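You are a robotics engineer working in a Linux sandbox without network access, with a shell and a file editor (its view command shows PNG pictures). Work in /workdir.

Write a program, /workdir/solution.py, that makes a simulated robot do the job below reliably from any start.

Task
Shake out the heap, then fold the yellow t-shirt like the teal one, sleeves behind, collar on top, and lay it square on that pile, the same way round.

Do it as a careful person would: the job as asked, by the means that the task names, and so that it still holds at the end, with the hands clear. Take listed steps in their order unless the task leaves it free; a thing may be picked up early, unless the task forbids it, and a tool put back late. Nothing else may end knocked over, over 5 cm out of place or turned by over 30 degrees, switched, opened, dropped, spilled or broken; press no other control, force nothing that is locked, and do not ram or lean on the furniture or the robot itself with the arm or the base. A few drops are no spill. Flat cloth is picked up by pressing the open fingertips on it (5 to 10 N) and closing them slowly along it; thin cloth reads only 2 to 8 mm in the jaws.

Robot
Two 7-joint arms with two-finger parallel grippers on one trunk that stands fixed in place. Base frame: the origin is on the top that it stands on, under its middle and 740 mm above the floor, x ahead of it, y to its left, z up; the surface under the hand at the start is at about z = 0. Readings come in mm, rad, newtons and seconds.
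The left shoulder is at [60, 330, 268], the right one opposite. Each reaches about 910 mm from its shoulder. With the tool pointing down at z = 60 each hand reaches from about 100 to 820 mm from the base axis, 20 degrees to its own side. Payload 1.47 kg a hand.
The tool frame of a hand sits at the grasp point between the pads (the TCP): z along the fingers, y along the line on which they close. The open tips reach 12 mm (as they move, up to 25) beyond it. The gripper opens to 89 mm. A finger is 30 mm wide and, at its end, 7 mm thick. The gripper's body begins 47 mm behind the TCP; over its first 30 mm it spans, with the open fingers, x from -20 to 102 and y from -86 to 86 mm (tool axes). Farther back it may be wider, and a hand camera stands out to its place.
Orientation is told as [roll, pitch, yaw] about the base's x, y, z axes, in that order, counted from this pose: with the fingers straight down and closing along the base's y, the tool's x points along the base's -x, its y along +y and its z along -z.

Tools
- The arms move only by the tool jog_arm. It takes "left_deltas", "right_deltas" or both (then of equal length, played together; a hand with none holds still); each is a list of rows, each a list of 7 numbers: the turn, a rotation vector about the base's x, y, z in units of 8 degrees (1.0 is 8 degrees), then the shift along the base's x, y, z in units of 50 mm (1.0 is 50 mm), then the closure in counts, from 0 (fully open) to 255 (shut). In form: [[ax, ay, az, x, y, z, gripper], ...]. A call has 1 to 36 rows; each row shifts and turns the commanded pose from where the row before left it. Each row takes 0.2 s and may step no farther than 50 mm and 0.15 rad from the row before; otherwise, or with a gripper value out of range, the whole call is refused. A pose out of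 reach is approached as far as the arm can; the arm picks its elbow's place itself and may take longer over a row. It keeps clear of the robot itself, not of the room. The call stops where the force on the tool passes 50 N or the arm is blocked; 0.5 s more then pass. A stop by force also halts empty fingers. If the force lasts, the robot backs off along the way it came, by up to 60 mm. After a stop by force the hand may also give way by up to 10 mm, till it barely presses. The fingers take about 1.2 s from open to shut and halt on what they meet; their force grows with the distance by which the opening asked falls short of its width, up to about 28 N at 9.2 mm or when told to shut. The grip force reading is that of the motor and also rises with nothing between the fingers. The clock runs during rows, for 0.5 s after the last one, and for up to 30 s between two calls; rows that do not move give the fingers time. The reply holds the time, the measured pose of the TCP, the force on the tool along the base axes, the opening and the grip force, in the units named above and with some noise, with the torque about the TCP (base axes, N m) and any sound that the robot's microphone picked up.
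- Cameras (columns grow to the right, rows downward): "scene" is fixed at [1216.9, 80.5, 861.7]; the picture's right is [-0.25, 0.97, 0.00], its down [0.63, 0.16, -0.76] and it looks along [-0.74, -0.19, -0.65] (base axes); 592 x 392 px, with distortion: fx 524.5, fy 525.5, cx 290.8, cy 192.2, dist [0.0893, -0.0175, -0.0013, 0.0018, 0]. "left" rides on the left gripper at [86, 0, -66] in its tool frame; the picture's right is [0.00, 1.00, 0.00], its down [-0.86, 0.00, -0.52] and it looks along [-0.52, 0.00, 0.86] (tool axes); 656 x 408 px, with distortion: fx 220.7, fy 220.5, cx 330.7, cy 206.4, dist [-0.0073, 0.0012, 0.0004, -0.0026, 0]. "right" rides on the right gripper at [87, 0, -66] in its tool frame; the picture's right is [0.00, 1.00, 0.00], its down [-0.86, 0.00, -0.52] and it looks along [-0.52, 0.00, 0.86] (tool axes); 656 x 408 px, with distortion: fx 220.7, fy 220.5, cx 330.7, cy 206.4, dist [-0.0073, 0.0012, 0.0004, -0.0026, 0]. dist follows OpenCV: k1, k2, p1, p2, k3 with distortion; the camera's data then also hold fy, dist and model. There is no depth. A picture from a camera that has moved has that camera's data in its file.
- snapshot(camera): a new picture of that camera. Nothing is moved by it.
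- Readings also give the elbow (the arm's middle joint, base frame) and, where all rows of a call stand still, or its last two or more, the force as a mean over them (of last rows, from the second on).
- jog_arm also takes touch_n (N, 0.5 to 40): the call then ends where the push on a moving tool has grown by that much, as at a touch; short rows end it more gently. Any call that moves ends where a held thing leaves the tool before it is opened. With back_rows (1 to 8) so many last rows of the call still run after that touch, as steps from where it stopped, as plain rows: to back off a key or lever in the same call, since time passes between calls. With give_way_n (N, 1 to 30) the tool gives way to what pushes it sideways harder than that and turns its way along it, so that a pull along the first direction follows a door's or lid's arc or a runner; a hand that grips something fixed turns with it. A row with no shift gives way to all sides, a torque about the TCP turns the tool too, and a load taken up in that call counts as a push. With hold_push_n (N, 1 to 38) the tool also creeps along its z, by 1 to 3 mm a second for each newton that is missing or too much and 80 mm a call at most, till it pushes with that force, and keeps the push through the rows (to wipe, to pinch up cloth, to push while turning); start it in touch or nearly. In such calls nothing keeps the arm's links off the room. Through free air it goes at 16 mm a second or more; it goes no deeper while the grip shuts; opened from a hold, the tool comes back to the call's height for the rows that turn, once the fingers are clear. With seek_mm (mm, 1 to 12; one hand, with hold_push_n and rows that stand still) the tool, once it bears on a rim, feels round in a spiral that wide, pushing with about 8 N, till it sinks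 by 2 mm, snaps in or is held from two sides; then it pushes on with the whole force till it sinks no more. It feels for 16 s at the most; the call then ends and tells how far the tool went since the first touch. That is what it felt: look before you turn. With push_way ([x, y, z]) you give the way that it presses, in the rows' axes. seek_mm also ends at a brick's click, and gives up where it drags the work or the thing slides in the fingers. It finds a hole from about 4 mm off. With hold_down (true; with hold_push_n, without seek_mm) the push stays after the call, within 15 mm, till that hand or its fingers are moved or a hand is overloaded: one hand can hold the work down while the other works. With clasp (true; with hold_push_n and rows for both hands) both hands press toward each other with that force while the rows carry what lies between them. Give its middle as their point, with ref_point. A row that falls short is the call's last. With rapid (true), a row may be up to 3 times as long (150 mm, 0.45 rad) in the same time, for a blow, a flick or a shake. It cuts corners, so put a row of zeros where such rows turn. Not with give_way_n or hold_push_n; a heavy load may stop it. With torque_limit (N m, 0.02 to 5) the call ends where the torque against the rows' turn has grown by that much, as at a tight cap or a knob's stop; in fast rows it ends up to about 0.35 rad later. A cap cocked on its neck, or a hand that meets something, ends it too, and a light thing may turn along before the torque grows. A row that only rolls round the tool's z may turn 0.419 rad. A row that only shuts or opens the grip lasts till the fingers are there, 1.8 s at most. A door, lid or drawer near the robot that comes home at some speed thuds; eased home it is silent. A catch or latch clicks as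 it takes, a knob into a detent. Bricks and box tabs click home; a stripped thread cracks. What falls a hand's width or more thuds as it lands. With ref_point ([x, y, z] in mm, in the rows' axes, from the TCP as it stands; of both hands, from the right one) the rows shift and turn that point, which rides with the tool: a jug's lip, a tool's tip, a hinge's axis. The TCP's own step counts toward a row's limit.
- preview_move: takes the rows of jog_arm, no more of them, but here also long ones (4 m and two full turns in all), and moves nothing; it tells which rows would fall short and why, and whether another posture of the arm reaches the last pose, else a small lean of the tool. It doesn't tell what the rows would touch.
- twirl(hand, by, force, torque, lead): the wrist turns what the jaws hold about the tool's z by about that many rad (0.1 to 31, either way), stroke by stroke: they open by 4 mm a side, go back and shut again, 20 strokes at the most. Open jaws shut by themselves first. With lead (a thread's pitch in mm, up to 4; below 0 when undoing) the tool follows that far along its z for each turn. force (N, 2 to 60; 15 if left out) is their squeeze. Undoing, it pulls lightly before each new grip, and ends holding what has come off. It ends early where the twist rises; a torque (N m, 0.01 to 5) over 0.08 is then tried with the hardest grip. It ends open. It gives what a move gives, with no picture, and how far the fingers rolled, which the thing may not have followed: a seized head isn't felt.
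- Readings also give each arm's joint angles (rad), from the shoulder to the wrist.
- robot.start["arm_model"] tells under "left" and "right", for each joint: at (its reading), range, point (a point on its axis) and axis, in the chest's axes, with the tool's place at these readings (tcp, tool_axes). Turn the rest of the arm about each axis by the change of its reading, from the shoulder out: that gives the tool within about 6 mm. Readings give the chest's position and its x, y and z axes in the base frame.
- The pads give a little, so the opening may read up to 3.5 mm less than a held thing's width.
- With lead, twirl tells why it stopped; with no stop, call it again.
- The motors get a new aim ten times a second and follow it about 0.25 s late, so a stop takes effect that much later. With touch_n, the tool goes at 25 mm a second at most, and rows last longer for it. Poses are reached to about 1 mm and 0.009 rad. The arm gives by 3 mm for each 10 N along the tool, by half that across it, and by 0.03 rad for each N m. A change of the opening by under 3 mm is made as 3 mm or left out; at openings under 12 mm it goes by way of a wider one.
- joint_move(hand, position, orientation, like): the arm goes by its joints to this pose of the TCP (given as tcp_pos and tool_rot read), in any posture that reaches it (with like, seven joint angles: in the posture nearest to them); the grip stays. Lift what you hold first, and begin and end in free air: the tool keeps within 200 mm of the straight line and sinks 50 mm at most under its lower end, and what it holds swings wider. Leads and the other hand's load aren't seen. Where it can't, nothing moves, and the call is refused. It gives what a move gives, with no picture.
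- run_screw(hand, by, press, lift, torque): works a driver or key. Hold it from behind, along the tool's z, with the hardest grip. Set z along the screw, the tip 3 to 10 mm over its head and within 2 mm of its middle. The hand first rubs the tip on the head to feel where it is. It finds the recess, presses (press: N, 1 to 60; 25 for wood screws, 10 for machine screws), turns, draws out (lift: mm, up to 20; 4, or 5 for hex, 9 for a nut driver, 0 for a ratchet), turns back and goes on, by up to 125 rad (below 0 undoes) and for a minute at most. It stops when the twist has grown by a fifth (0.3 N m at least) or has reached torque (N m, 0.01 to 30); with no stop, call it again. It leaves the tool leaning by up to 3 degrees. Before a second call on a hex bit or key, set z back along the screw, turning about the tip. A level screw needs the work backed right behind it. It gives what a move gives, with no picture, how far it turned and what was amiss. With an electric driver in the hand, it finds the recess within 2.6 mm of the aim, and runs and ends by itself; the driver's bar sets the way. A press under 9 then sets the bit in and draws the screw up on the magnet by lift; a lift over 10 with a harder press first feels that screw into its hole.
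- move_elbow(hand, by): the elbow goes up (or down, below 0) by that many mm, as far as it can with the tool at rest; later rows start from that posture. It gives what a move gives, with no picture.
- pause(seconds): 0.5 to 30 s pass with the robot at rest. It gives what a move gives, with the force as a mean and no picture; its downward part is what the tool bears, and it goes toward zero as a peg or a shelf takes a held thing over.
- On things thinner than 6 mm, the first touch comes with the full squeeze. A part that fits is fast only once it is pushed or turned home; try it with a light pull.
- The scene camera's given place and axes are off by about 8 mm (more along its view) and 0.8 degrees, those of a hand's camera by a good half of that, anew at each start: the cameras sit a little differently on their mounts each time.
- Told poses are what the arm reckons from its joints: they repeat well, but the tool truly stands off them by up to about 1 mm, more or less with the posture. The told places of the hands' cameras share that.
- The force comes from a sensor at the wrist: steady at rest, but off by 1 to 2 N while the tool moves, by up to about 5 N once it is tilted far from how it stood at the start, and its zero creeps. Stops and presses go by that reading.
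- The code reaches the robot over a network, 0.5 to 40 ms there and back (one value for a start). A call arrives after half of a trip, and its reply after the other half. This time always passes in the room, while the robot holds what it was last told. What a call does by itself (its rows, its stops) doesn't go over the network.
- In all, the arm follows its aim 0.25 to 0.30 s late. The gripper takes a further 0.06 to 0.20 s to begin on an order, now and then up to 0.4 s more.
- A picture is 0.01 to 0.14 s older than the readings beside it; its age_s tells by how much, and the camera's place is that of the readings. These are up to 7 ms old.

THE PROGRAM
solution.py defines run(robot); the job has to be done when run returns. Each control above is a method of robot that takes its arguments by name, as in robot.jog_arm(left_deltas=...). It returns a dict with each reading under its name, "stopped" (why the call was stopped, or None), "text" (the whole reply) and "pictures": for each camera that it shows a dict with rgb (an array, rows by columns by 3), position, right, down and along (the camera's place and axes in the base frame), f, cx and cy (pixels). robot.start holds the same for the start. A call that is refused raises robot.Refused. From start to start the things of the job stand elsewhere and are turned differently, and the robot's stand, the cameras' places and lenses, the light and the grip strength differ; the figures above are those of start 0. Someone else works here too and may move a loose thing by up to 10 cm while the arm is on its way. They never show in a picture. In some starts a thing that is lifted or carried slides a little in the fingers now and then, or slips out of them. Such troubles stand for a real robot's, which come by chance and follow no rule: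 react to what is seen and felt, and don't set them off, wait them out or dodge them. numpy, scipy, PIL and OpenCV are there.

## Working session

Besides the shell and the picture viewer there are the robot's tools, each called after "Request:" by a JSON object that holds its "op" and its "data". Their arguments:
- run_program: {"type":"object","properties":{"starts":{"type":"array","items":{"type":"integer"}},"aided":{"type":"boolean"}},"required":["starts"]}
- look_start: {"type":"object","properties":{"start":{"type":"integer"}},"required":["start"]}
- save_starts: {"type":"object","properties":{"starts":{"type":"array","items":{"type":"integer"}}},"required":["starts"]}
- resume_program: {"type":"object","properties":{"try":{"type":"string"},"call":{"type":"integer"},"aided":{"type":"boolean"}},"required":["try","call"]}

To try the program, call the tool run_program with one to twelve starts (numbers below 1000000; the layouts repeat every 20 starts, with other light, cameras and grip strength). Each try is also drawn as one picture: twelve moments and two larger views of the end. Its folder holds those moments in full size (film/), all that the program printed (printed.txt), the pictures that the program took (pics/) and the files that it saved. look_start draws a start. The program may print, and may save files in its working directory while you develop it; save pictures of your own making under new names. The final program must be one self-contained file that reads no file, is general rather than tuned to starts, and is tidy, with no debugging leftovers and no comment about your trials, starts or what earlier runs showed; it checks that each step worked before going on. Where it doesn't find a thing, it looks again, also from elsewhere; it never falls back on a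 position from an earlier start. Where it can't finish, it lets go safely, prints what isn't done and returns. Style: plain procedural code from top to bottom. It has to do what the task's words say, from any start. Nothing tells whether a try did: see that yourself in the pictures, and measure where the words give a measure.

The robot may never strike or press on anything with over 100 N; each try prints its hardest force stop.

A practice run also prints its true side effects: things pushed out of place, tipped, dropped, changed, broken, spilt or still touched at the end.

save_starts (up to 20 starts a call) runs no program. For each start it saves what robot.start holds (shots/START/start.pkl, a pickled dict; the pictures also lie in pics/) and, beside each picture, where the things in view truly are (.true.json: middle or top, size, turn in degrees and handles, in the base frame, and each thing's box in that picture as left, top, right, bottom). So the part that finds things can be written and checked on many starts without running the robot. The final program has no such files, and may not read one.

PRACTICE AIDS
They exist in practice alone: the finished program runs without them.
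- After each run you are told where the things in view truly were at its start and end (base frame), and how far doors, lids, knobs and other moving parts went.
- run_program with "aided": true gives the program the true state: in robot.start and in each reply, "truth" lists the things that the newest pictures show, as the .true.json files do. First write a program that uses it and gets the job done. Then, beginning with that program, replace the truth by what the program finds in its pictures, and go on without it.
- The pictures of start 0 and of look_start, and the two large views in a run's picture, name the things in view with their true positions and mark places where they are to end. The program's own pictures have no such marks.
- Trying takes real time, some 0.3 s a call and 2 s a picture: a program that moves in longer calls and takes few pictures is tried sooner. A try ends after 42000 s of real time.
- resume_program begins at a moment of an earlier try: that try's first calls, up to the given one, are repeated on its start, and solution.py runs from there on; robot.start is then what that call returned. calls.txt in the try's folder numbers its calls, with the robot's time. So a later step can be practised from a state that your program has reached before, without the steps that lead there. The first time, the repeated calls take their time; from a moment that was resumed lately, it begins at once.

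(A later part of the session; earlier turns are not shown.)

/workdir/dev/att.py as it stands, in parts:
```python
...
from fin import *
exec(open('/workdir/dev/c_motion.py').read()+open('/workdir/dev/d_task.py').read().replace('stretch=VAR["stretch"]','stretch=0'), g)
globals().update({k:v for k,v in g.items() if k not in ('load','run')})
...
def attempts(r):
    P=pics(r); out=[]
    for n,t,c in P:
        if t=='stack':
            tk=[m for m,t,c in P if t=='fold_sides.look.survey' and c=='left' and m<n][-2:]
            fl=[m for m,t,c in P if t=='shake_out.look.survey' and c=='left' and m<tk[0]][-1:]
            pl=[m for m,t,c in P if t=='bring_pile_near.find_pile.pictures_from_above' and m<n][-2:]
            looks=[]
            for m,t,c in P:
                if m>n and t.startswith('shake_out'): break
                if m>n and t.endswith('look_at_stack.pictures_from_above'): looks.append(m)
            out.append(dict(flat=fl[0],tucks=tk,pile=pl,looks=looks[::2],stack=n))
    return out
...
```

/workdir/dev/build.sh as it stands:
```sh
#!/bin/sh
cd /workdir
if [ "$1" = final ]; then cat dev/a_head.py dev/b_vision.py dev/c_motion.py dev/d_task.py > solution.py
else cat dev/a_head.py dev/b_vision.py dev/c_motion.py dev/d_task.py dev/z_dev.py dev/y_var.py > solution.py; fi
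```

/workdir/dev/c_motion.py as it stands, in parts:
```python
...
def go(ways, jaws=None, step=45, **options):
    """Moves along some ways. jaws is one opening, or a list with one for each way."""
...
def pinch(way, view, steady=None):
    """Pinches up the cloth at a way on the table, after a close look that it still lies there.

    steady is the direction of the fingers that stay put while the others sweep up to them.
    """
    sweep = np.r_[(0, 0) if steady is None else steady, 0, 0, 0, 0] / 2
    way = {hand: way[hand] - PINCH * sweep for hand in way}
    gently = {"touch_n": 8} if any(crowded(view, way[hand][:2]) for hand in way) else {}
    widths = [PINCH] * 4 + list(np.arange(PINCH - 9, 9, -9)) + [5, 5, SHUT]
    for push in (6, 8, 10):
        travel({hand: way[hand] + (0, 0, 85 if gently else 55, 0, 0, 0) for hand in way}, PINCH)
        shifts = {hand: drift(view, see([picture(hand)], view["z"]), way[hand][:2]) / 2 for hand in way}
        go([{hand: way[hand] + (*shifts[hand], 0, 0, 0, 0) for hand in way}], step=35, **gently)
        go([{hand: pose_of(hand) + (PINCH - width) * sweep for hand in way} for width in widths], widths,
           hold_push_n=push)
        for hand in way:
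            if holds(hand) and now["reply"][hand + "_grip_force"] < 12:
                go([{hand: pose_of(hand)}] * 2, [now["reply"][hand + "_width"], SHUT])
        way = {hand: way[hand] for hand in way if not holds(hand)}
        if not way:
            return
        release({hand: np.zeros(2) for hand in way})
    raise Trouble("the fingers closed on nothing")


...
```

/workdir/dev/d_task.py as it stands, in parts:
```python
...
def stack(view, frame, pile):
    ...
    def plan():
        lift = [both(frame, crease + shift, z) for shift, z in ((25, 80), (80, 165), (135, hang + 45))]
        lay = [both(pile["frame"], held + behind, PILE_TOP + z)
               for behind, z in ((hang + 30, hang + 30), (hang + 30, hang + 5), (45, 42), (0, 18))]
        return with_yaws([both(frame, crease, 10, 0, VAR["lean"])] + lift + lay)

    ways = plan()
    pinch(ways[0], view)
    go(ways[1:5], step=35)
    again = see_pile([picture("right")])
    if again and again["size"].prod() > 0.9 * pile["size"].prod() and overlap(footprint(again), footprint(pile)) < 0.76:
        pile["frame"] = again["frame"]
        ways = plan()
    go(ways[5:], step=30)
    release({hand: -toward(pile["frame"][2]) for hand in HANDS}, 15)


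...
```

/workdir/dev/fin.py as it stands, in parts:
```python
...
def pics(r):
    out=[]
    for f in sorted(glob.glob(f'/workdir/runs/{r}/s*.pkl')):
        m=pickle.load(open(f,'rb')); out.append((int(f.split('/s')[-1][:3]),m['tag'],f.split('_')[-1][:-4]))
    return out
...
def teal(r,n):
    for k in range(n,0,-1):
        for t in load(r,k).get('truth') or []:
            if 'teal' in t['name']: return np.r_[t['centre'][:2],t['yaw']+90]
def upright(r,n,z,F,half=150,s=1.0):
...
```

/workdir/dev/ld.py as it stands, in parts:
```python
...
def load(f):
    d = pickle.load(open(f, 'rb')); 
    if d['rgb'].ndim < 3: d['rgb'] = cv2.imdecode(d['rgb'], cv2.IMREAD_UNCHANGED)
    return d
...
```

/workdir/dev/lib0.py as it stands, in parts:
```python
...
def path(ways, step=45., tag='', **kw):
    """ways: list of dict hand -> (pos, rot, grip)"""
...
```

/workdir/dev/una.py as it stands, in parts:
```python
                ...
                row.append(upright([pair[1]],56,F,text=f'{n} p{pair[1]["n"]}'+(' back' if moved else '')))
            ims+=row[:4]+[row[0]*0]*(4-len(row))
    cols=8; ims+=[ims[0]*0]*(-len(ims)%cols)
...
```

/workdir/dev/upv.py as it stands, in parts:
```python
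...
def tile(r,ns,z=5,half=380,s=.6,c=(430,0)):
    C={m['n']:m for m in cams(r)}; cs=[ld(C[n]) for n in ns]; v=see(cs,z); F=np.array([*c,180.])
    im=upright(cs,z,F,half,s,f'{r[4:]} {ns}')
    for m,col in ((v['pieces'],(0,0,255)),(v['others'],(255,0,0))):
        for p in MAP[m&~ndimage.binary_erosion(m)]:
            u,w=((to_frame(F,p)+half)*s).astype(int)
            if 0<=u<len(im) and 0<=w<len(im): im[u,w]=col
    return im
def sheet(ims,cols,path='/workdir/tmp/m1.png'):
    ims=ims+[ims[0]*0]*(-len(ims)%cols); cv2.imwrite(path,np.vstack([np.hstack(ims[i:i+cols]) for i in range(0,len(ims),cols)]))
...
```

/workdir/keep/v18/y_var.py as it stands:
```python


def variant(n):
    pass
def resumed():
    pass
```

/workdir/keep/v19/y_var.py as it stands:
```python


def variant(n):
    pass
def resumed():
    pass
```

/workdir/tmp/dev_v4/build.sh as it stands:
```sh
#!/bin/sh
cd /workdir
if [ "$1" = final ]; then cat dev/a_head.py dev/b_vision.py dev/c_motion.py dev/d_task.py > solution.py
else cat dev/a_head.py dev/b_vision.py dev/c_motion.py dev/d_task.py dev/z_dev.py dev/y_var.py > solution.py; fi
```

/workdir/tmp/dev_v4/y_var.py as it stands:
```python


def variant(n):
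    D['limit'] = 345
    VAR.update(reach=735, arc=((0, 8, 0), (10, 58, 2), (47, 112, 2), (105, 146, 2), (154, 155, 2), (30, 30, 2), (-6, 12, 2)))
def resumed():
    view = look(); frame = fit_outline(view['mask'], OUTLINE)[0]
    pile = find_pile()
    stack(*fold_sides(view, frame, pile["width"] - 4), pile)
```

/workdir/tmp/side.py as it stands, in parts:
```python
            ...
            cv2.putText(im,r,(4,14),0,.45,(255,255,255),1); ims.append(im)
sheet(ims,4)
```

Request:
{"op": "resume_program", "data": {"try": "018_start50", "call": 130, "aided": true}}

```text
start 50: the program ran to its end; ended at 298 s after 31 calls; force stops 0; side effects: none; picture: runs/020_start50/film.png
truly, at the start (base frame, mm): small yellow t-shirt middle [553.0, -1.0, 32.0], its own corners (two of the hem, then the upper outer ends) [[474.0, -5.0, 1.0], [546.0, 4.0, 1.0], [602.0, -99.0, 1.0], [498.0, 76.0, 1.0]], the middle of its top edge [637.0, -23.0, 5.0], 21% lying open; folded small teal t-shirt middle [526.0, -364.0, 31.0], turned 122.0 degrees; folded small red t-shirt middle [521.0, -369.0, 10.0], turned 119.0 degrees; blue shorts middle [578.0, 359.0, 9.0], its own corners (two of the hem, then the upper outer ends) [[516.0, 541.0, 5.0], [501.0, 522.0, 13.0], [423.0, 408.0, 2.0], [424.0, 418.0, 14.0]], the middle of its top edge [420.0, 228.0, 17.0], 33% lying open
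truly, at the end (base frame, mm): small yellow t-shirt middle [537.0, -366.0, 54.0], its own corners (two of the hem, then the upper outer ends) [[510.0, -501.0, 42.0], [423.0, -371.0, 49.0], [512.0, -413.0, 51.0], [481.0, -351.0, 57.0]], the middle of its top edge [442.0, -422.0, 43.0], 28% lying open; folded small teal t-shirt middle [526.0, -364.0, 31.0], turned 122.0 degrees; folded small red t-shirt middle [521.0, -369.0, 10.0], turned 119.0 degrees
{'g': 52, 'lean': (8, -8), 'carry': (8, -8), 'stretch': 3, 'clip': True} edges [114.  91. 114. 112.] size [228. 203.] left [-85. -86. -88. -90. -85.] right [ 90.  97. 103. 112. 110.] untidy 0.71
```

```bash
cd /workdir; ls runs | tail -3; ls runs/020_start50; grep -E "VAR|STRIP|TROUBLE" runs/020_start50/log.txt; grep -A2 -E "pinch\] t|stack\] t" runs/020_start50/log.txt | cut -c1-130; cat dev/fin.py; tail -22 solution.py
```

```text
019_start76
019_start78
020_start50
calls.txt
film
film.png
log.txt
pics
printed.txt
s001_survey_left.pkl
s002_survey_right.pkl
s003_survey_left.pkl
s004_survey_right.pkl
s005_pictures_from_above_right.pkl
s006_pictures_from_above_right.pkl
s007_pinch_left.pkl
s008_pinch_right.pkl
s009_stack_scene.pkl
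s010_stack_right.pkl
s011_stack_scene.pkl
s012_survey_left.pkl
s013_survey_right.pkl
s014_pictures_from_above_right.pkl
s015_pictures_from_above_right.pkl
solution.py
VAR /workdir/runs/020_start50 {'g': 52, 'lean': (8, -8), 'carry': (8, -8), 'stretch': 3, 'clip': True}
    STRIP [184. 180. 172. 168. 166. 164. 170.]
#14 [stack.pinch] t=256.7 real=1738 stop=None
    l [428.6, 66.0, 34.1] [  0.  -8. -90.] F[0.0, 0.1, 0.3] w=44.9 g=0.0 q=[-0.18, 0.358, 0.731, 2.377, -0.269, 0.435, 2.318]
    r [427.1, -41.3, 34.2] [ 0. -8. 90.] F[-0.2, 0.6, 0.1] w=44.9 g=0.1 q=[0.028, 0.354, 0.583, 2.332, -0.169, 0.44, 2.297]
#15 [stack.pinch] t=265.7 real=1872 stop=None
    l [430.3, 64.8, 30.6] [  0.  -8. -90.] F[0.4, 0.4, 6.0] w=7.7 g=11.0 q=[-0.157, 0.37, 0.709, 2.368, -0.286, 0.429, 2.33]
    r [428.0, -39.4, 30.5] [-0. -8. 90.] F[0.2, -0.2, 6.8] w=7.1 g=11.9 q=[0.054, 0.365, 0.559, 2.33, -0.188, 0.422, 2.316]
#16 [stack.pinch] t=267.9 real=1904 stop=None
    l [430.9, 64.8, 31.8] [  0.  -8. -90.] F[0.0, 0.2, 1.7] w=6.0 g=26.6 q=[-0.159, 0.368, 0.71, 2.365, -0.283, 0.435, 2.327]
    r [428.0, -39.3, 30.5] [-0. -8. 90.] F[0.3, -0.1, 6.6] w=7.1 g=12.0 q=[0.056, 0.365, 0.559, 2.33, -0.19, 0.424, 2.316]
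#17 [stack] t=273.1 real=1969 stop=None
    l [376.9, -379.4, 277.4] [  9. -27. -83.] F[2.7, -3.1, -0.8] w=6.0 g=26.9 q=[-1.546, -0.953, 2.183, 0.935, 0.862, 1.052, 2.574
    r [443.7, -487.5, 281.6] [  1.  -8. 123.] F[-2.6, 3.1, -0.4] w=6.8 g=11.6 q=[-0.182, -0.115, -0.232, 1.991, 0.044, 1.384, 0.57
--
#20 [stack] t=276.4 real=2016 stop=None
    l [563.4, -266.3, 84.6] [  5. -20. -66.] F[0.0, -0.7, 0.5] w=5.6 g=26.6 q=[-1.895, -1.227, 2.274, 0.908, 0.986, 0.962, 2.517]
    r [631.3, -367.9, 83.4] [ -0.  -8. 123.] F[-1.3, 1.0, 0.6] w=6.8 g=10.4 q=[-0.031, 0.564, -0.086, 1.681, 0.187, 0.99, 0.784]
"""fin.py TAG [starts]: for each start the flat shirt, the tucks and each look from above at the stack"""
import sys; sys.path.insert(0,'/workdir/dev')
from tv import *
import re
def pics(r):
    out=[]
    for f in sorted(glob.glob(f'/workdir/runs/{r}/s*.pkl')):
        m=pickle.load(open(f,'rb')); out.append((int(f.split('/s')[-1][:3]),m['tag'],f.split('_')[-1][:-4]))
    return out
def runs(tag,sel=None): return [d.split('/')[-1] for d in sorted(glob.glob(f'/workdir/runs/{tag}_*'), key=lambda d:int(d.split('start')[-1])) if not sel or d.split('start')[-1] in sel.split(',')]
def teal(r,n):
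    for k in range(n,0,-1):
        for t in load(r,k).get('truth') or []:
            if 'teal' in t['name']: return np.r_[t['centre'][:2],t['yaw']+90]
def upright(r,n,z,F,half=150,s=1.0):
    U,V=np.meshgrid(np.arange(-half,half,1/s),np.arange(-half,half,1/s),indexing='ij'); P=g['to_table'](F,np.stack([U,V],-1))
    old=g['MAP'],g['MAP_X']; g['MAP']=P; g['MAP_X']=U; c=load(r,n); rgb,_=g['top_view']([c],z); g['MAP'],g['MAP_X']=old
    im=np.clip(rgb*1.15,0,255).astype(np.uint8)[...,::-1].copy(); px=lambda uv:tuple(int(round((a+half)*s)) for a in uv[::-1])
    cv2.rectangle(im,px((-114.5,-94.5)),px((114.5,94.5)),(255,0,255),1)
    for t in c.get('truth') or []:
        if 'yellow' in t['name']:
            for p in t['own_corners']+[t['neck']]: cv2.circle(im,px(g['to_frame'](F,p[:2])),3,(0,0,255),1)
            cv2.putText(im,f"top {t['top_z']:.0f}",(4,28),0,.45,(255,255,255),1)
    cv2.putText(im,f'{r[9:]} s{n}',(4,14),0,.45,(255,255,255),1); return im
if __name__=='__main__':
    ims=[]; K=int(sys.argv[3]) if len(sys.argv)>3 else 4
    for r in runs(sys.argv[1],sys.argv[2] if len(sys.argv)>2 and sys.argv[2]!='all' else None):
        P=pics(r); tk=[n for n,t,c in P if t.startswith('look_at_tucks') and c=='left'][-2:]
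        fl=[n for n,t,c in P if t=='shake_out.look.survey' and c=='left' and (not tk or n<tk[0])][-1:]
        row=[tile(r,6,[n,n+1],270,1.11) for n in fl+tk]
        ab=[n for n,t,c in P if t.endswith('lies_square.picture_from_above')][:K]
        row+=[upright(r,n,56,teal(r,n)) for n in ab]; ims+=row+[row[0]*0]*(3+K-len(row))
    sheet(ims,3+K)


VAR = dict(g=52, lean=(8, -8), carry=(8, -8), stretch=3, clip=True)
TRIES = {20: {}, 21: dict(g=40, lean=(12, -12), carry=(12, -12)), 22: dict(g=52, carry=(25, -25))}
def variant(n):
    m = re.search(r'/(\d+)_start', os.getcwd())
    if m: VAR.update(TRIES.get(int(m.group(1)), {}))
    log('VAR', os.getcwd(), VAR)
def resumed():
    view = look(8.0)
    frame, fit = fit_outline(view["mask"], np.clip(OUTLINE, (0, -86), (LENGTH, 86)), [180])
    frame = centred(view["mask"], frame, np.arange(110, 371, 20))
    log('    STRIP', np.ptp(spans(view["mask"], frame, [30, 100, 170, 210, 250, 300, 350]), axis=1).round())
    pile = bring_pile_near(view)
    D['film'] = ('stack',); D['extra'] = ('scene',)
    stack(view, frame, pile)
    D['film'] = ()
    views = look_at_stack(pile)
    box = np.mean([extents(v['mask'], pile['frame']) for v in views], 0)
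    sp = np.mean([spans(v['mask'], pile['frame'], [-90, -45, 0, 45, 80]) for v in views], 0)
    sys.stdout.write(f"{VAR} edges {box.round().ravel()} size {box.sum(0).round()} left {sp[:,0].round()} right {sp[:,1].round()} untidy {untidiness(views, pile):.2f}\n")
    raise TimeUp()
```

```bash
cd /workdir; cat > dev/res.py <<'E'
"""res.py RUN...: the strip, the hanging shirt from the scene camera, and the stack from above"""
import sys; sys.path.insert(0,'/workdir/dev')
from fin import *
ims=[]
for r in sys.argv[1:]:
    r=glob.glob(f'/workdir/runs/{r}*')[0].split('/')[-1]; P=pics(r)
    sc=[n for n,t,c in P if c=='scene'][:1]
    row=[]
    for n in sc:
        im=np.array(load(r,n)['rgb'])[...,::-1]; row.append(cv2.resize(im[60:260,60:260],(300,300),interpolation=cv2.INTER_CUBIC))
    L=[n for n,t,c in P if t.endswith('look_at_stack.pictures_from_above')]
    L=L[:2] if len(L)<3 else [L[1],L[-1]]
    row+=[upright(r,n,56,teal(r,n)) for n in L]
    cv2.putText(row[0],r,(4,14),0,.45,(255,255,255),1)
    ims+=row+[row[0]*0]*(3-len(row))
sheet(ims,6)
E
python dev/res.py 020; grep -h -A2 "pinch\] t" runs/017_start4/log.txt | grep -o "w=[0-9.]* g=[0-9.]*" | awk -F'[= ]' '$2<12{print int($4)}' | sort -n | uniq -c
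```

```text
      3 5
      5 8
      2 9
      1 10
      1 11
      3 12
      1 14
      1 15
      1 16
      1 17
      1 18
      2 19
      2 20
      1 23
     24 27
     13 28
```

View /workdir/tmp/m0.png

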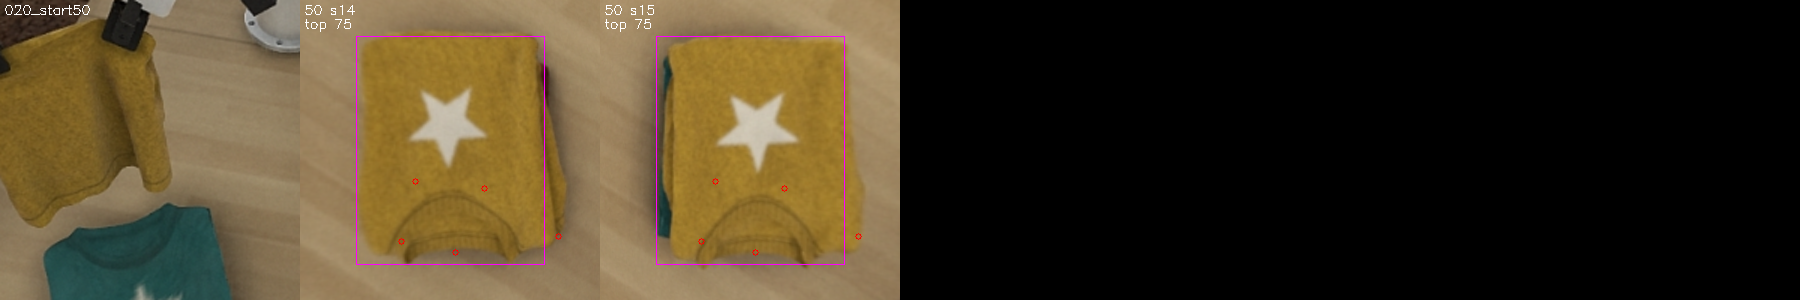

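```bash
cd /workdir; sed -i 's/_grip_force"\] < 12:/_grip_force"] < 18:/' dev/c_motion.py
python - <<'E'
s=open('/workdir/dev/d_task.py').read()
s=s.replace('''    go(ways[1:5], step=35)
''','''    go(ways[1:3], step=35)
    go(ways[3:4], step=35)
    go(ways[4:5], step=35)
''')
open('/workdir/dev/d_task.py','w').write(s)
s=open('/workdir/dev/res.py').read()
s=s.replace("if c=='scene'][:1]","if c=='scene'][-3:-1]").replace("im[60:260,60:260]","im[40:330,40:330]").replace("3-len(row)","4-len(row)").replace("sheet(ims,6)","sheet(ims,4)")
open('/workdir/dev/res.py','w').write(s)
E
sh dev/build.sh
```

```text
(no output)
```

Request:
{"op": "resume_program", "data": {"try": "018_start50", "call": 130, "aided": true}}

```text
start 50: the program ran to its end; ended at 304 s after 36 calls; force stops 0; side effects: none; picture: runs/021_start50/film.png
truly, at the start (base frame, mm): small yellow t-shirt middle [553.0, -1.0, 32.0], its own corners (two of the hem, then the upper outer ends) [[474.0, -5.0, 1.0], [546.0, 4.0, 1.0], [602.0, -99.0, 1.0], [498.0, 76.0, 1.0]], the middle of its top edge [637.0, -23.0, 5.0], 21% lying open; folded small teal t-shirt middle [526.0, -364.0, 31.0], turned 122.0 degrees; folded small red t-shirt middle [521.0, -369.0, 10.0], turned 119.0 degrees; blue shorts middle [578.0, 359.0, 9.0], its own corners (two of the hem, then the upper outer ends) [[516.0, 541.0, 5.0], [501.0, 522.0, 13.0], [423.0, 408.0, 2.0], [424.0, 418.0, 14.0]], the middle of its top edge [420.0, 228.0, 17.0], 33% lying open
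truly, at the end (base frame, mm): small yellow t-shirt middle [535.0, -363.0, 56.0], its own corners (two of the hem, then the upper outer ends) [[493.0, -479.0, 50.0], [435.0, -393.0, 48.0], [516.0, -416.0, 52.0], [480.0, -332.0, 61.0]], the middle of its top edge [447.0, -418.0, 43.0], 28% lying open; folded small teal t-shirt middle [526.0, -364.0, 31.0], turned 122.0 degrees; folded small red t-shirt middle [521.0, -369.0, 10.0], turned 119.0 degrees
{'g': 40, 'lean': (12, -12), 'carry': (12, -12), 'stretch': 3, 'clip': True} edges [111.  92. 111. 103.] size [222. 195.] left [-84. -86. -90. -91. -91.] right [ 91.  95.  98. 102.  97.] untidy 0.88
```

Request:
{"op": "resume_program", "data": {"try": "018_start50", "call": 130, "aided": true}}

```text
start 50: the program ran to its end; ended at 301 s after 37 calls; force stops 0; side effects: none; picture: runs/022_start50/film.png
truly, at the start (base frame, mm): small yellow t-shirt middle [553.0, -1.0, 32.0], its own corners (two of the hem, then the upper outer ends) [[474.0, -5.0, 1.0], [546.0, 4.0, 1.0], [602.0, -99.0, 1.0], [498.0, 76.0, 1.0]], the middle of its top edge [637.0, -23.0, 5.0], 21% lying open; folded small teal t-shirt middle [526.0, -364.0, 31.0], turned 122.0 degrees; folded small red t-shirt middle [521.0, -369.0, 10.0], turned 119.0 degrees; blue shorts middle [578.0, 359.0, 9.0], its own corners (two of the hem, then the upper outer ends) [[516.0, 541.0, 5.0], [501.0, 522.0, 13.0], [423.0, 408.0, 2.0], [424.0, 418.0, 14.0]], the middle of its top edge [420.0, 228.0, 17.0], 33% lying open
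truly, at the end (base frame, mm): small yellow t-shirt middle [537.0, -364.0, 56.0], its own corners (two of the hem, then the upper outer ends) [[489.0, -478.0, 57.0], [432.0, -392.0, 48.0], [515.0, -412.0, 48.0], [487.0, -334.0, 57.0]], the middle of its top edge [450.0, -423.0, 43.0], 27% lying open; folded small teal t-shirt middle [526.0, -364.0, 31.0], turned 122.0 degrees; folded small red t-shirt middle [521.0, -369.0, 10.0], turned 119.0 degrees
{'g': 52, 'lean': (8, -8), 'carry': (25, -25), 'stretch': 3, 'clip': True} edges [114.  84. 115. 101.] size [230. 185.] left [-83. -81. -80. -81. -81.] right [ 89.  91.  95. 100.  98.] untidy 0.73
```

```bash
cd /workdir; python dev/res.py 021 022; for r in 021 022; do grep -A2 -E "pinch\] t|stack\] t" runs/${r}_start50/log.txt | sed 's/ q=.*//' | tail -n +7; done
```

```text
#16 [stack.pinch] t=272.4 real=279 stop=None
    l [429.8, 54.2, 32.2] [  1. -12. -90.] F[0.1, 0.1, 0.9] w=6.5 g=12.6
    r [427.4, -28.8, 31.3] [ -0. -12.  90.] F[0.4, 1.3, 7.0] w=8.0 g=10.8
#17 [stack.pinch] t=274.8 real=317 stop=None
    l [429.8, 54.2, 32.2] [  1. -12. -90.] F[0.1, 0.1, 1.2] w=6.5 g=12.5
    r [427.5, -28.9, 32.4] [ -0. -12.  90.] F[-0.1, 1.0, 0.9] w=6.5 g=26.6
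#18 [stack] t=276.5 real=341 stop=None
    l [344.4, 61.8, 184.6] [  0. -12. -90.] F[-0.2, -2.1, -0.3] w=6.5 g=12.5
    r [344.3, -34.2, 183.2] [  0. -12.  90.] F[0.3, 2.7, -0.9] w=6.0 g=26.8
--
#20 [stack] t=277.7 real=355 stop=None
    l [291.9, 63.1, 259.0] [  0. -12. -90.] F[-0.2, -2.4, -0.2] w=6.5 g=12.8
    r [292.0, -33.4, 259.3] [  0. -12.  90.] F[-0.2, 3.1, -0.9] w=6.0 g=26.8
--
#22 [stack] t=281.1 real=395 stop=None
    l [386.0, -389.9, 283.8] [ 10. -29. -83.] F[2.2, -3.1, -0.2] w=6.0 g=12.3
    r [439.1, -479.9, 285.5] [  0. -12. 123.] F[-2.6, 3.7, -0.4] w=6.0 g=27.1
--
#25 [stack] t=284.2 real=442 stop=None
    l [569.8, -275.1, 81.8] [  4. -23. -66.] F[0.4, -1.3, 0.8] w=6.0 g=12.3
    r [625.4, -358.3, 84.5] [ -0. -12. 122.] F[-2.0, 1.2, 1.4] w=6.0 g=26.6
#16 [stack.pinch] t=267.9 real=183 stop=None
    l [430.2, 64.6, 32.2] [  0.  -8. -90.] F[0.1, 0.0, 1.2] w=6.0 g=26.6
    r [427.3, -40.4, 30.7] [-0. -8. 90.] F[0.3, 0.7, 4.9] w=8.0 g=13.0
#17 [stack.pinch] t=270.4 real=219 stop=None
    l [430.2, 64.6, 32.2] [  0.  -8. -90.] F[0.3, 0.1, 1.3] w=6.0 g=26.5
    r [427.8, -40.6, 32.2] [-0. -8. 90.] F[-0.2, 0.6, 1.2] w=6.8 g=16.1
#18 [stack] t=272.1 real=242 stop=None
    l [344.1, 79.6, 182.4] [ -0. -25. -91.] F[-0.2, -2.0, -0.4] w=6.0 g=26.7
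    r [344.7, -50.6, 181.9] [  0. -25.  89.] F[0.3, 2.9, 0.2] w=6.5 g=15.4
--
#20 [stack] t=273.4 real=257 stop=None
    l [292.7, 80.5, 256.9] [ -0. -25. -90.] F[-0.1, -2.6, -0.5] w=6.0 g=27.0
    r [291.6, -50.8, 257.5] [ -0. -25.  90.] F[0.3, 3.7, -0.3] w=6.5 g=15.4
--
#22 [stack] t=276.8 real=297 stop=None
    l [378.9, -381.2, 284.5] [ 12. -27. -84.] F[1.8, -2.9, -0.3] w=6.0 g=26.9
    r [448.5, -494.0, 284.3] [  1. -25. 123.] F[-2.7, 4.0, 0.3] w=6.5 g=15.2
--
#25 [stack] t=279.9 real=345 stop=None
    l [563.4, -264.9, 81.4] [  4. -25. -66.] F[0.3, -1.3, 0.1] w=6.0 g=27.1
    r [634.7, -373.1, 82.9] [ -0. -25. 123.] F[-1.7, 1.0, 2.7] w=6.5 g=15.2
```

View /workdir/tmp/m0.png

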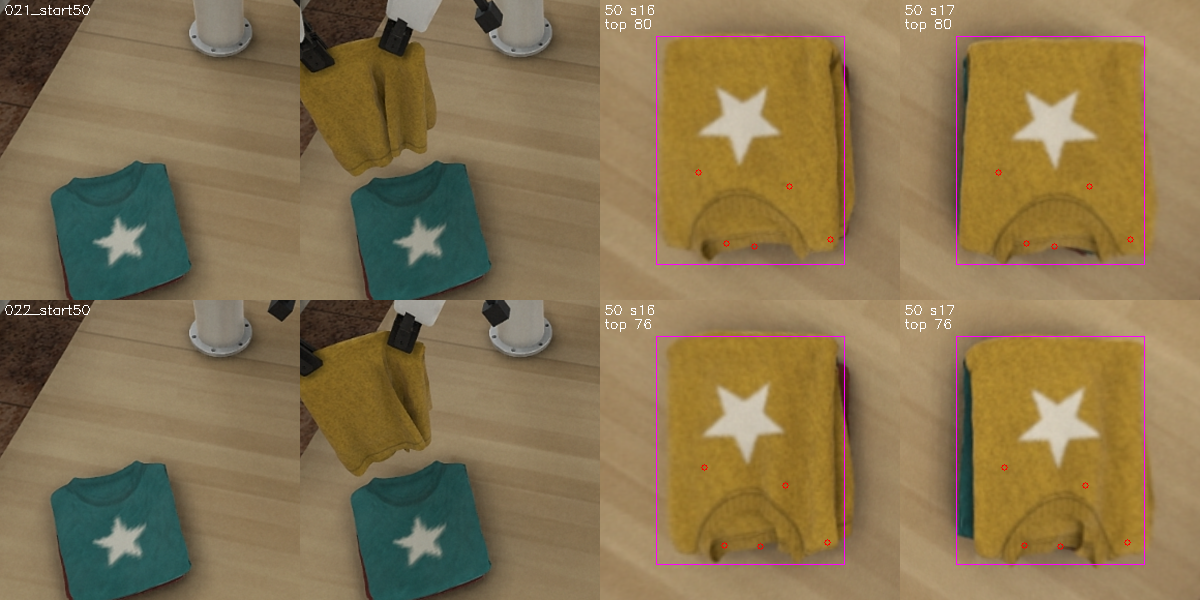

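```bash
cd /workdir; grep -E "^    T |PIC" runs/022_start50/log.txt | paste - - | cut -c1-220; python - <<'E'
import sys; sys.path.insert(0,'/workdir/dev')
from fin import *
r='022_start50'
ims=[tile(r,6,[1,2],270,1.11)]
for n,t,c in pics(r):
    if c=='scene':
        im=np.array(load(r,n)['rgb'])[...,::-1]
        ims.append(cv2.resize(im[0:390,60:450],ims[0].shape[:2],interpolation=cv2.INTER_CUBIC))
sheet(ims,5)
E
```

```text
#2 [look.survey] PIC s001 left	    T [[641, -37, 2], [639, 49, 2], [309, -42, 1], [312, 56, 5]] neck [215.0, 11.0, 2.0] open 0.49 top 24.0
#3 [look.survey] PIC s002 right	    T [[641, -37, 2], [639, 49, 2], [309, -42, 1], [312, 56, 5]] neck [215.0, 11.0, 2.0] open 0.49 top 24.0
#5 [bring_pile_near.find_pile.survey] PIC s003 left	    T [[641, -37, 2], [639, 49, 2], [309, -42, 1], [312, 56, 5]] neck [215.0, 11.0, 2.0] open 0.49 top 24.0
#6 [bring_pile_near.find_pile.survey] PIC s004 right	    T [[641, -37, 2], [639, 49, 2], [309, -42, 1], [312, 56, 5]] neck [215.0, 11.0, 2.0] open 0.49 top 24.0
#8 [bring_pile_near.find_pile.pictures_from_above] PIC s005 right	    T [[641, -37, 2], [639, 49, 2], [309, -42, 1], [312, 56, 5]] neck [215.0, 11.0, 2.0] open 0.49 top 24.0
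#10 [bring_pile_near.find_pile.pictures_from_above] PIC s006 right	    T [[641, -37, 2], [639, 49, 2], [309, -42, 1], [312, 56, 5]] neck [215.0, 11.0, 2.0] open 0.49 top 24.0
#12 [stack.pinch] PIC s007 left	    T [[641, -37, 2], [639, 49, 2], [309, -42, 1], [312, 56, 5]] neck [215.0, 11.0, 2.0] open 0.49 top 24.0
#13 [stack.pinch] PIC s008 right	    T [[641, -37, 2], [639, 49, 2], [309, -42, 1], [312, 56, 5]] neck [215.0, 11.0, 2.0] open 0.49 top 24.0
#19 [stack] PIC s009 scene	    T [[438, -33, 2], [431, 59, 2], [366, -8, 27], [325, 59, 61]] neck [256.0, 16.0, 2.0] open 0.22 top 183.0
#21 [stack] PIC s010 scene	    T [[309, -42, 36], [294, 36, 42], [308, -10, 102], [278, 58, 131]] neck [281.0, 1.0, 43.0] open 0.1 top 258.0
#23 [stack] PIC s011 scene	    T [[450, -485, 61], [394, -422, 70], [435, -454, 129], [372, -410, 158]] neck [401.0, -458.0, 70.0] open 0.1 top 287.0
#24 [stack] PIC s012 right	    T [[452, -483, 61], [395, -420, 70], [435, -453, 129], [373, -409, 158]] neck [403.0, -456.0, 69.0] open 0.1 top 287.0
#26 [stack] PIC s013 scene	    T [[490, -478, 57], [432, -393, 48], [515, -414, 48], [482, -338, 58]] neck [446.0, -431.0, 43.0] open 0.25 top 83.0
#32 [look_at_stack.survey] PIC s014 left	    T [[489, -478, 57], [432, -392, 48], [515, -412, 48], [487, -334, 57]] neck [450.0, -423.0, 43.0] open 0.27 top 76.0
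#33 [look_at_stack.survey] PIC s015 right	    T [[489, -478, 57], [432, -392, 48], [515, -412, 48], [487, -334, 57]] neck [450.0, -423.0, 43.0] open 0.27 top 76.0
#35 [look_at_stack.pictures_from_above] PIC s016 right	    T [[489, -478, 57], [432, -392, 48], [515, -412, 48], [487, -334, 57]] neck [450.0, -423.0, 43.0] open 0.27 top 76.0
#37 [look_at_stack.pictures_from_above] PIC s017 right	    T [[489, -478, 57], [432, -392, 48], [515, -412, 48], [487, -334, 57]] neck [450.0, -423.0, 43.0] open 0.27 top 76.0
```

View /workdir/tmp/m0.png

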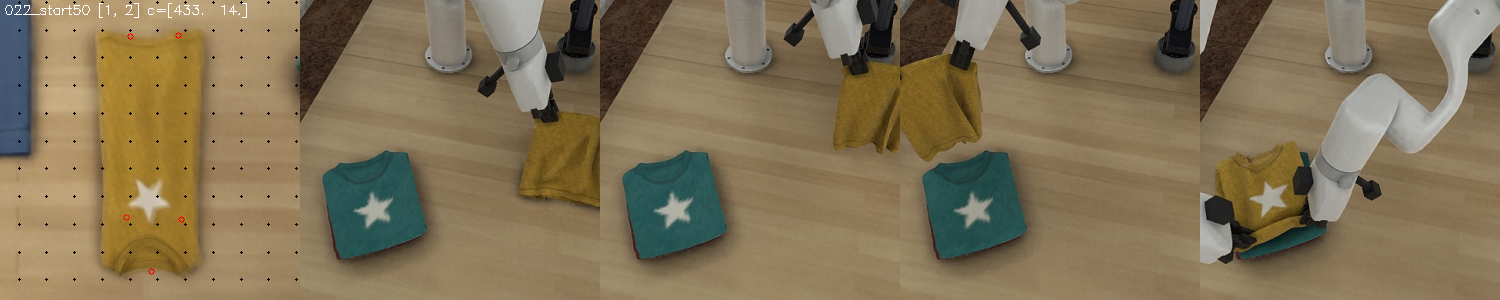

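```bash
cd /workdir; ls runs | tail -2; sed -i 's/^TRIES = .*/TRIES = {23: dict(g=52, carry=(14, -14), stretch=0), 24: dict(g=60, carry=(20, -20), stretch=0), 25: dict(g=46, lean=(10, -10), carry=(10, -10), stretch=1)}/' dev/y_var.py; sed -i "s/if c=='scene'\]\[-3:-1\]/if c=='scene'][-3:-1]/; s/im\[40:330,40:330\]/im[40:300,40:300] if n==sc[-1] else im[60:320,230:490]/" dev/res.py; sh dev/build.sh
```

```text
021_start50
022_start50
```

Request:
{"op": "resume_program", "data": {"try": "018_start50", "call": 130, "aided": true}}

```text
start 50: the program ran to its end; ended at 306 s after 36 calls; force stops 0; side effects: none; picture: runs/023_start50/film.png
truly, at the start (base frame, mm): small yellow t-shirt middle [553.0, -1.0, 32.0], its own corners (two of the hem, then the upper outer ends) [[474.0, -5.0, 1.0], [546.0, 4.0, 1.0], [602.0, -99.0, 1.0], [498.0, 76.0, 1.0]], the middle of its top edge [637.0, -23.0, 5.0], 21% lying open; folded small teal t-shirt middle [526.0, -364.0, 31.0], turned 122.0 degrees; folded small red t-shirt middle [521.0, -369.0, 10.0], turned 119.0 degrees; blue shorts middle [578.0, 359.0, 9.0], its own corners (two of the hem, then the upper outer ends) [[516.0, 541.0, 5.0], [501.0, 522.0, 13.0], [423.0, 408.0, 2.0], [424.0, 418.0, 14.0]], the middle of its top edge [420.0, 228.0, 17.0], 33% lying open
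truly, at the end (base frame, mm): small yellow t-shirt middle [534.0, -365.0, 57.0], its own corners (two of the hem, then the upper outer ends) [[488.0, -475.0, 54.0], [434.0, -398.0, 50.0], [508.0, -411.0, 53.0], [484.0, -334.0, 62.0]], the middle of its top edge [450.0, -427.0, 43.0], 26% lying open; folded small teal t-shirt middle [526.0, -364.0, 31.0], turned 122.0 degrees; folded small red t-shirt middle [521.0, -369.0, 10.0], turned 119.0 degrees
{'g': 52, 'lean': (8, -8), 'carry': (14, -14), 'stretch': 0, 'clip': True} edges [113.  81. 120. 101.] size [234. 182.] left [-79. -80. -78. -78. -77.] right [ 88.  90.  95. 100.  97.] untidy 0.86
```

Request:
{"op": "resume_program", "data": {"try": "018_start50", "call": 130, "aided": true}}

```text
start 50: the program ran to its end; ended at 302 s after 37 calls; force stops 0; side effects: none; picture: runs/024_start50/film.png
truly, at the start (base frame, mm): small yellow t-shirt middle [553.0, -1.0, 32.0], its own corners (two of the hem, then the upper outer ends) [[474.0, -5.0, 1.0], [546.0, 4.0, 1.0], [602.0, -99.0, 1.0], [498.0, 76.0, 1.0]], the middle of its top edge [637.0, -23.0, 5.0], 21% lying open; folded small teal t-shirt middle [526.0, -364.0, 31.0], turned 122.0 degrees; folded small red t-shirt middle [521.0, -369.0, 10.0], turned 119.0 degrees; blue shorts middle [578.0, 359.0, 9.0], its own corners (two of the hem, then the upper outer ends) [[516.0, 541.0, 5.0], [501.0, 522.0, 13.0], [423.0, 408.0, 2.0], [424.0, 418.0, 14.0]], the middle of its top edge [420.0, 228.0, 17.0], 33% lying open
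truly, at the end (base frame, mm): small yellow t-shirt middle [535.0, -368.0, 57.0], its own corners (two of the hem, then the upper outer ends) [[482.0, -482.0, 54.0], [439.0, -399.0, 53.0], [503.0, -411.0, 52.0], [472.0, -353.0, 66.0]], the middle of its top edge [447.0, -430.0, 48.0], 27% lying open; folded small teal t-shirt middle [526.0, -364.0, 31.0], turned 122.0 degrees; folded small red t-shirt middle [521.0, -369.0, 10.0], turned 119.0 degrees
{'g': 60, 'lean': (8, -8), 'carry': (20, -20), 'stretch': 0, 'clip': True} edges [110.  83. 116. 111.] size [227. 194.] left [-82. -81. -80. -78. -77.] right [ 87.  93.  98. 105. 111.] untidy 0.68
```

Request:
{"op": "resume_program", "data": {"try": "018_start50", "call": 130, "aided": true}}

```text
start 50: the program ran to its end; ended at 297 s after 35 calls; force stops 0; side effects: none; picture: runs/025_start50/film.png
truly, at the start (base frame, mm): small yellow t-shirt middle [553.0, -1.0, 32.0], its own corners (two of the hem, then the upper outer ends) [[474.0, -5.0, 1.0], [546.0, 4.0, 1.0], [602.0, -99.0, 1.0], [498.0, 76.0, 1.0]], the middle of its top edge [637.0, -23.0, 5.0], 21% lying open; folded small teal t-shirt middle [526.0, -364.0, 31.0], turned 122.0 degrees; folded small red t-shirt middle [521.0, -369.0, 10.0], turned 119.0 degrees; blue shorts middle [578.0, 359.0, 9.0], its own corners (two of the hem, then the upper outer ends) [[516.0, 541.0, 5.0], [501.0, 522.0, 13.0], [423.0, 408.0, 2.0], [424.0, 418.0, 14.0]], the middle of its top edge [420.0, 228.0, 17.0], 33% lying open
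truly, at the end (base frame, mm): small yellow t-shirt middle [538.0, -367.0, 56.0], its own corners (two of the hem, then the upper outer ends) [[505.0, -504.0, 42.0], [432.0, -394.0, 49.0], [517.0, -410.0, 48.0], [482.0, -347.0, 59.0]], the middle of its top edge [450.0, -426.0, 43.0], 28% lying open; folded small teal t-shirt middle [526.0, -364.0, 31.0], turned 122.0 degrees; folded small red t-shirt middle [521.0, -369.0, 10.0], turned 119.0 degrees
{'g': 46, 'lean': (10, -10), 'carry': (10, -10), 'stretch': 1, 'clip': True} edges [115.  85. 115. 112.] size [229. 196.] left [-85. -82. -81. -81. -78.] right [ 89.  95. 102. 109. 111.] untidy 0.69
```

```bash
cd /workdir; python dev/res.py 023 024 025; for r in 023 024 025; do grep -A2 -E "stack\] t" runs/${r}_start50/log.txt | sed 's/ q=.*//' | sed -n 5,11p; done
```

```text
#20 [stack] t=278.4 real=410 stop=None
    l [292.5, 72.7, 259.5] [ -0. -14. -90.] F[0.2, -0.3, -0.3] w=6.5 g=14.4
    r [291.7, -43.2, 259.7] [  0. -14.  90.] F[0.5, 1.1, -0.5] w=6.5 g=16.0
--
#22 [stack] t=281.8 real=454 stop=None
    l [379.8, -383.9, 283.7] [ 10. -27. -83.] F[0.8, -0.9, -0.3] w=6.5 g=13.2
    r [444.3, -487.5, 286.1] [ -0. -14. 123.] F[-0.9, 1.9, -0.8] w=6.5 g=15.8
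#20 [stack] t=274.8 real=281 stop=None
    l [291.2, 82.9, 257.7] [  0. -20. -90.] F[0.1, -0.3, -0.1] w=6.0 g=15.4
    r [291.3, -53.3, 258.8] [  0. -20.  90.] F[0.3, 1.1, -0.8] w=6.0 g=21.2
--
#22 [stack] t=279.1 real=338 stop=None
    l [374.5, -378.0, 284.5] [ 11. -26. -83.] F[0.3, -0.5, -0.2] w=6.0 g=15.3
    r [449.1, -493.3, 285.0] [  0. -20. 123.] F[-0.4, 1.0, -0.3] w=6.0 g=21.2
#19 [stack] t=271.3 real=271 stop=None
    l [293.0, 65.4, 259.6] [  0. -10. -90.] F[-0.1, -1.4, -0.3] w=5.3 g=26.9
    r [292.0, -36.7, 259.5] [  0. -10.  90.] F[0.1, 2.2, -0.7] w=3.6 g=26.7
--
#21 [stack] t=274.7 real=331 stop=None
    l [384.5, -386.4, 283.6] [ 10. -28. -83.] F[2.3, -2.7, -0.7] w=5.3 g=27.7
    r [439.9, -481.9, 286.1] [  0. -10. 122.] F[-2.5, 3.3, 0.0] w=3.6 g=27.0
```

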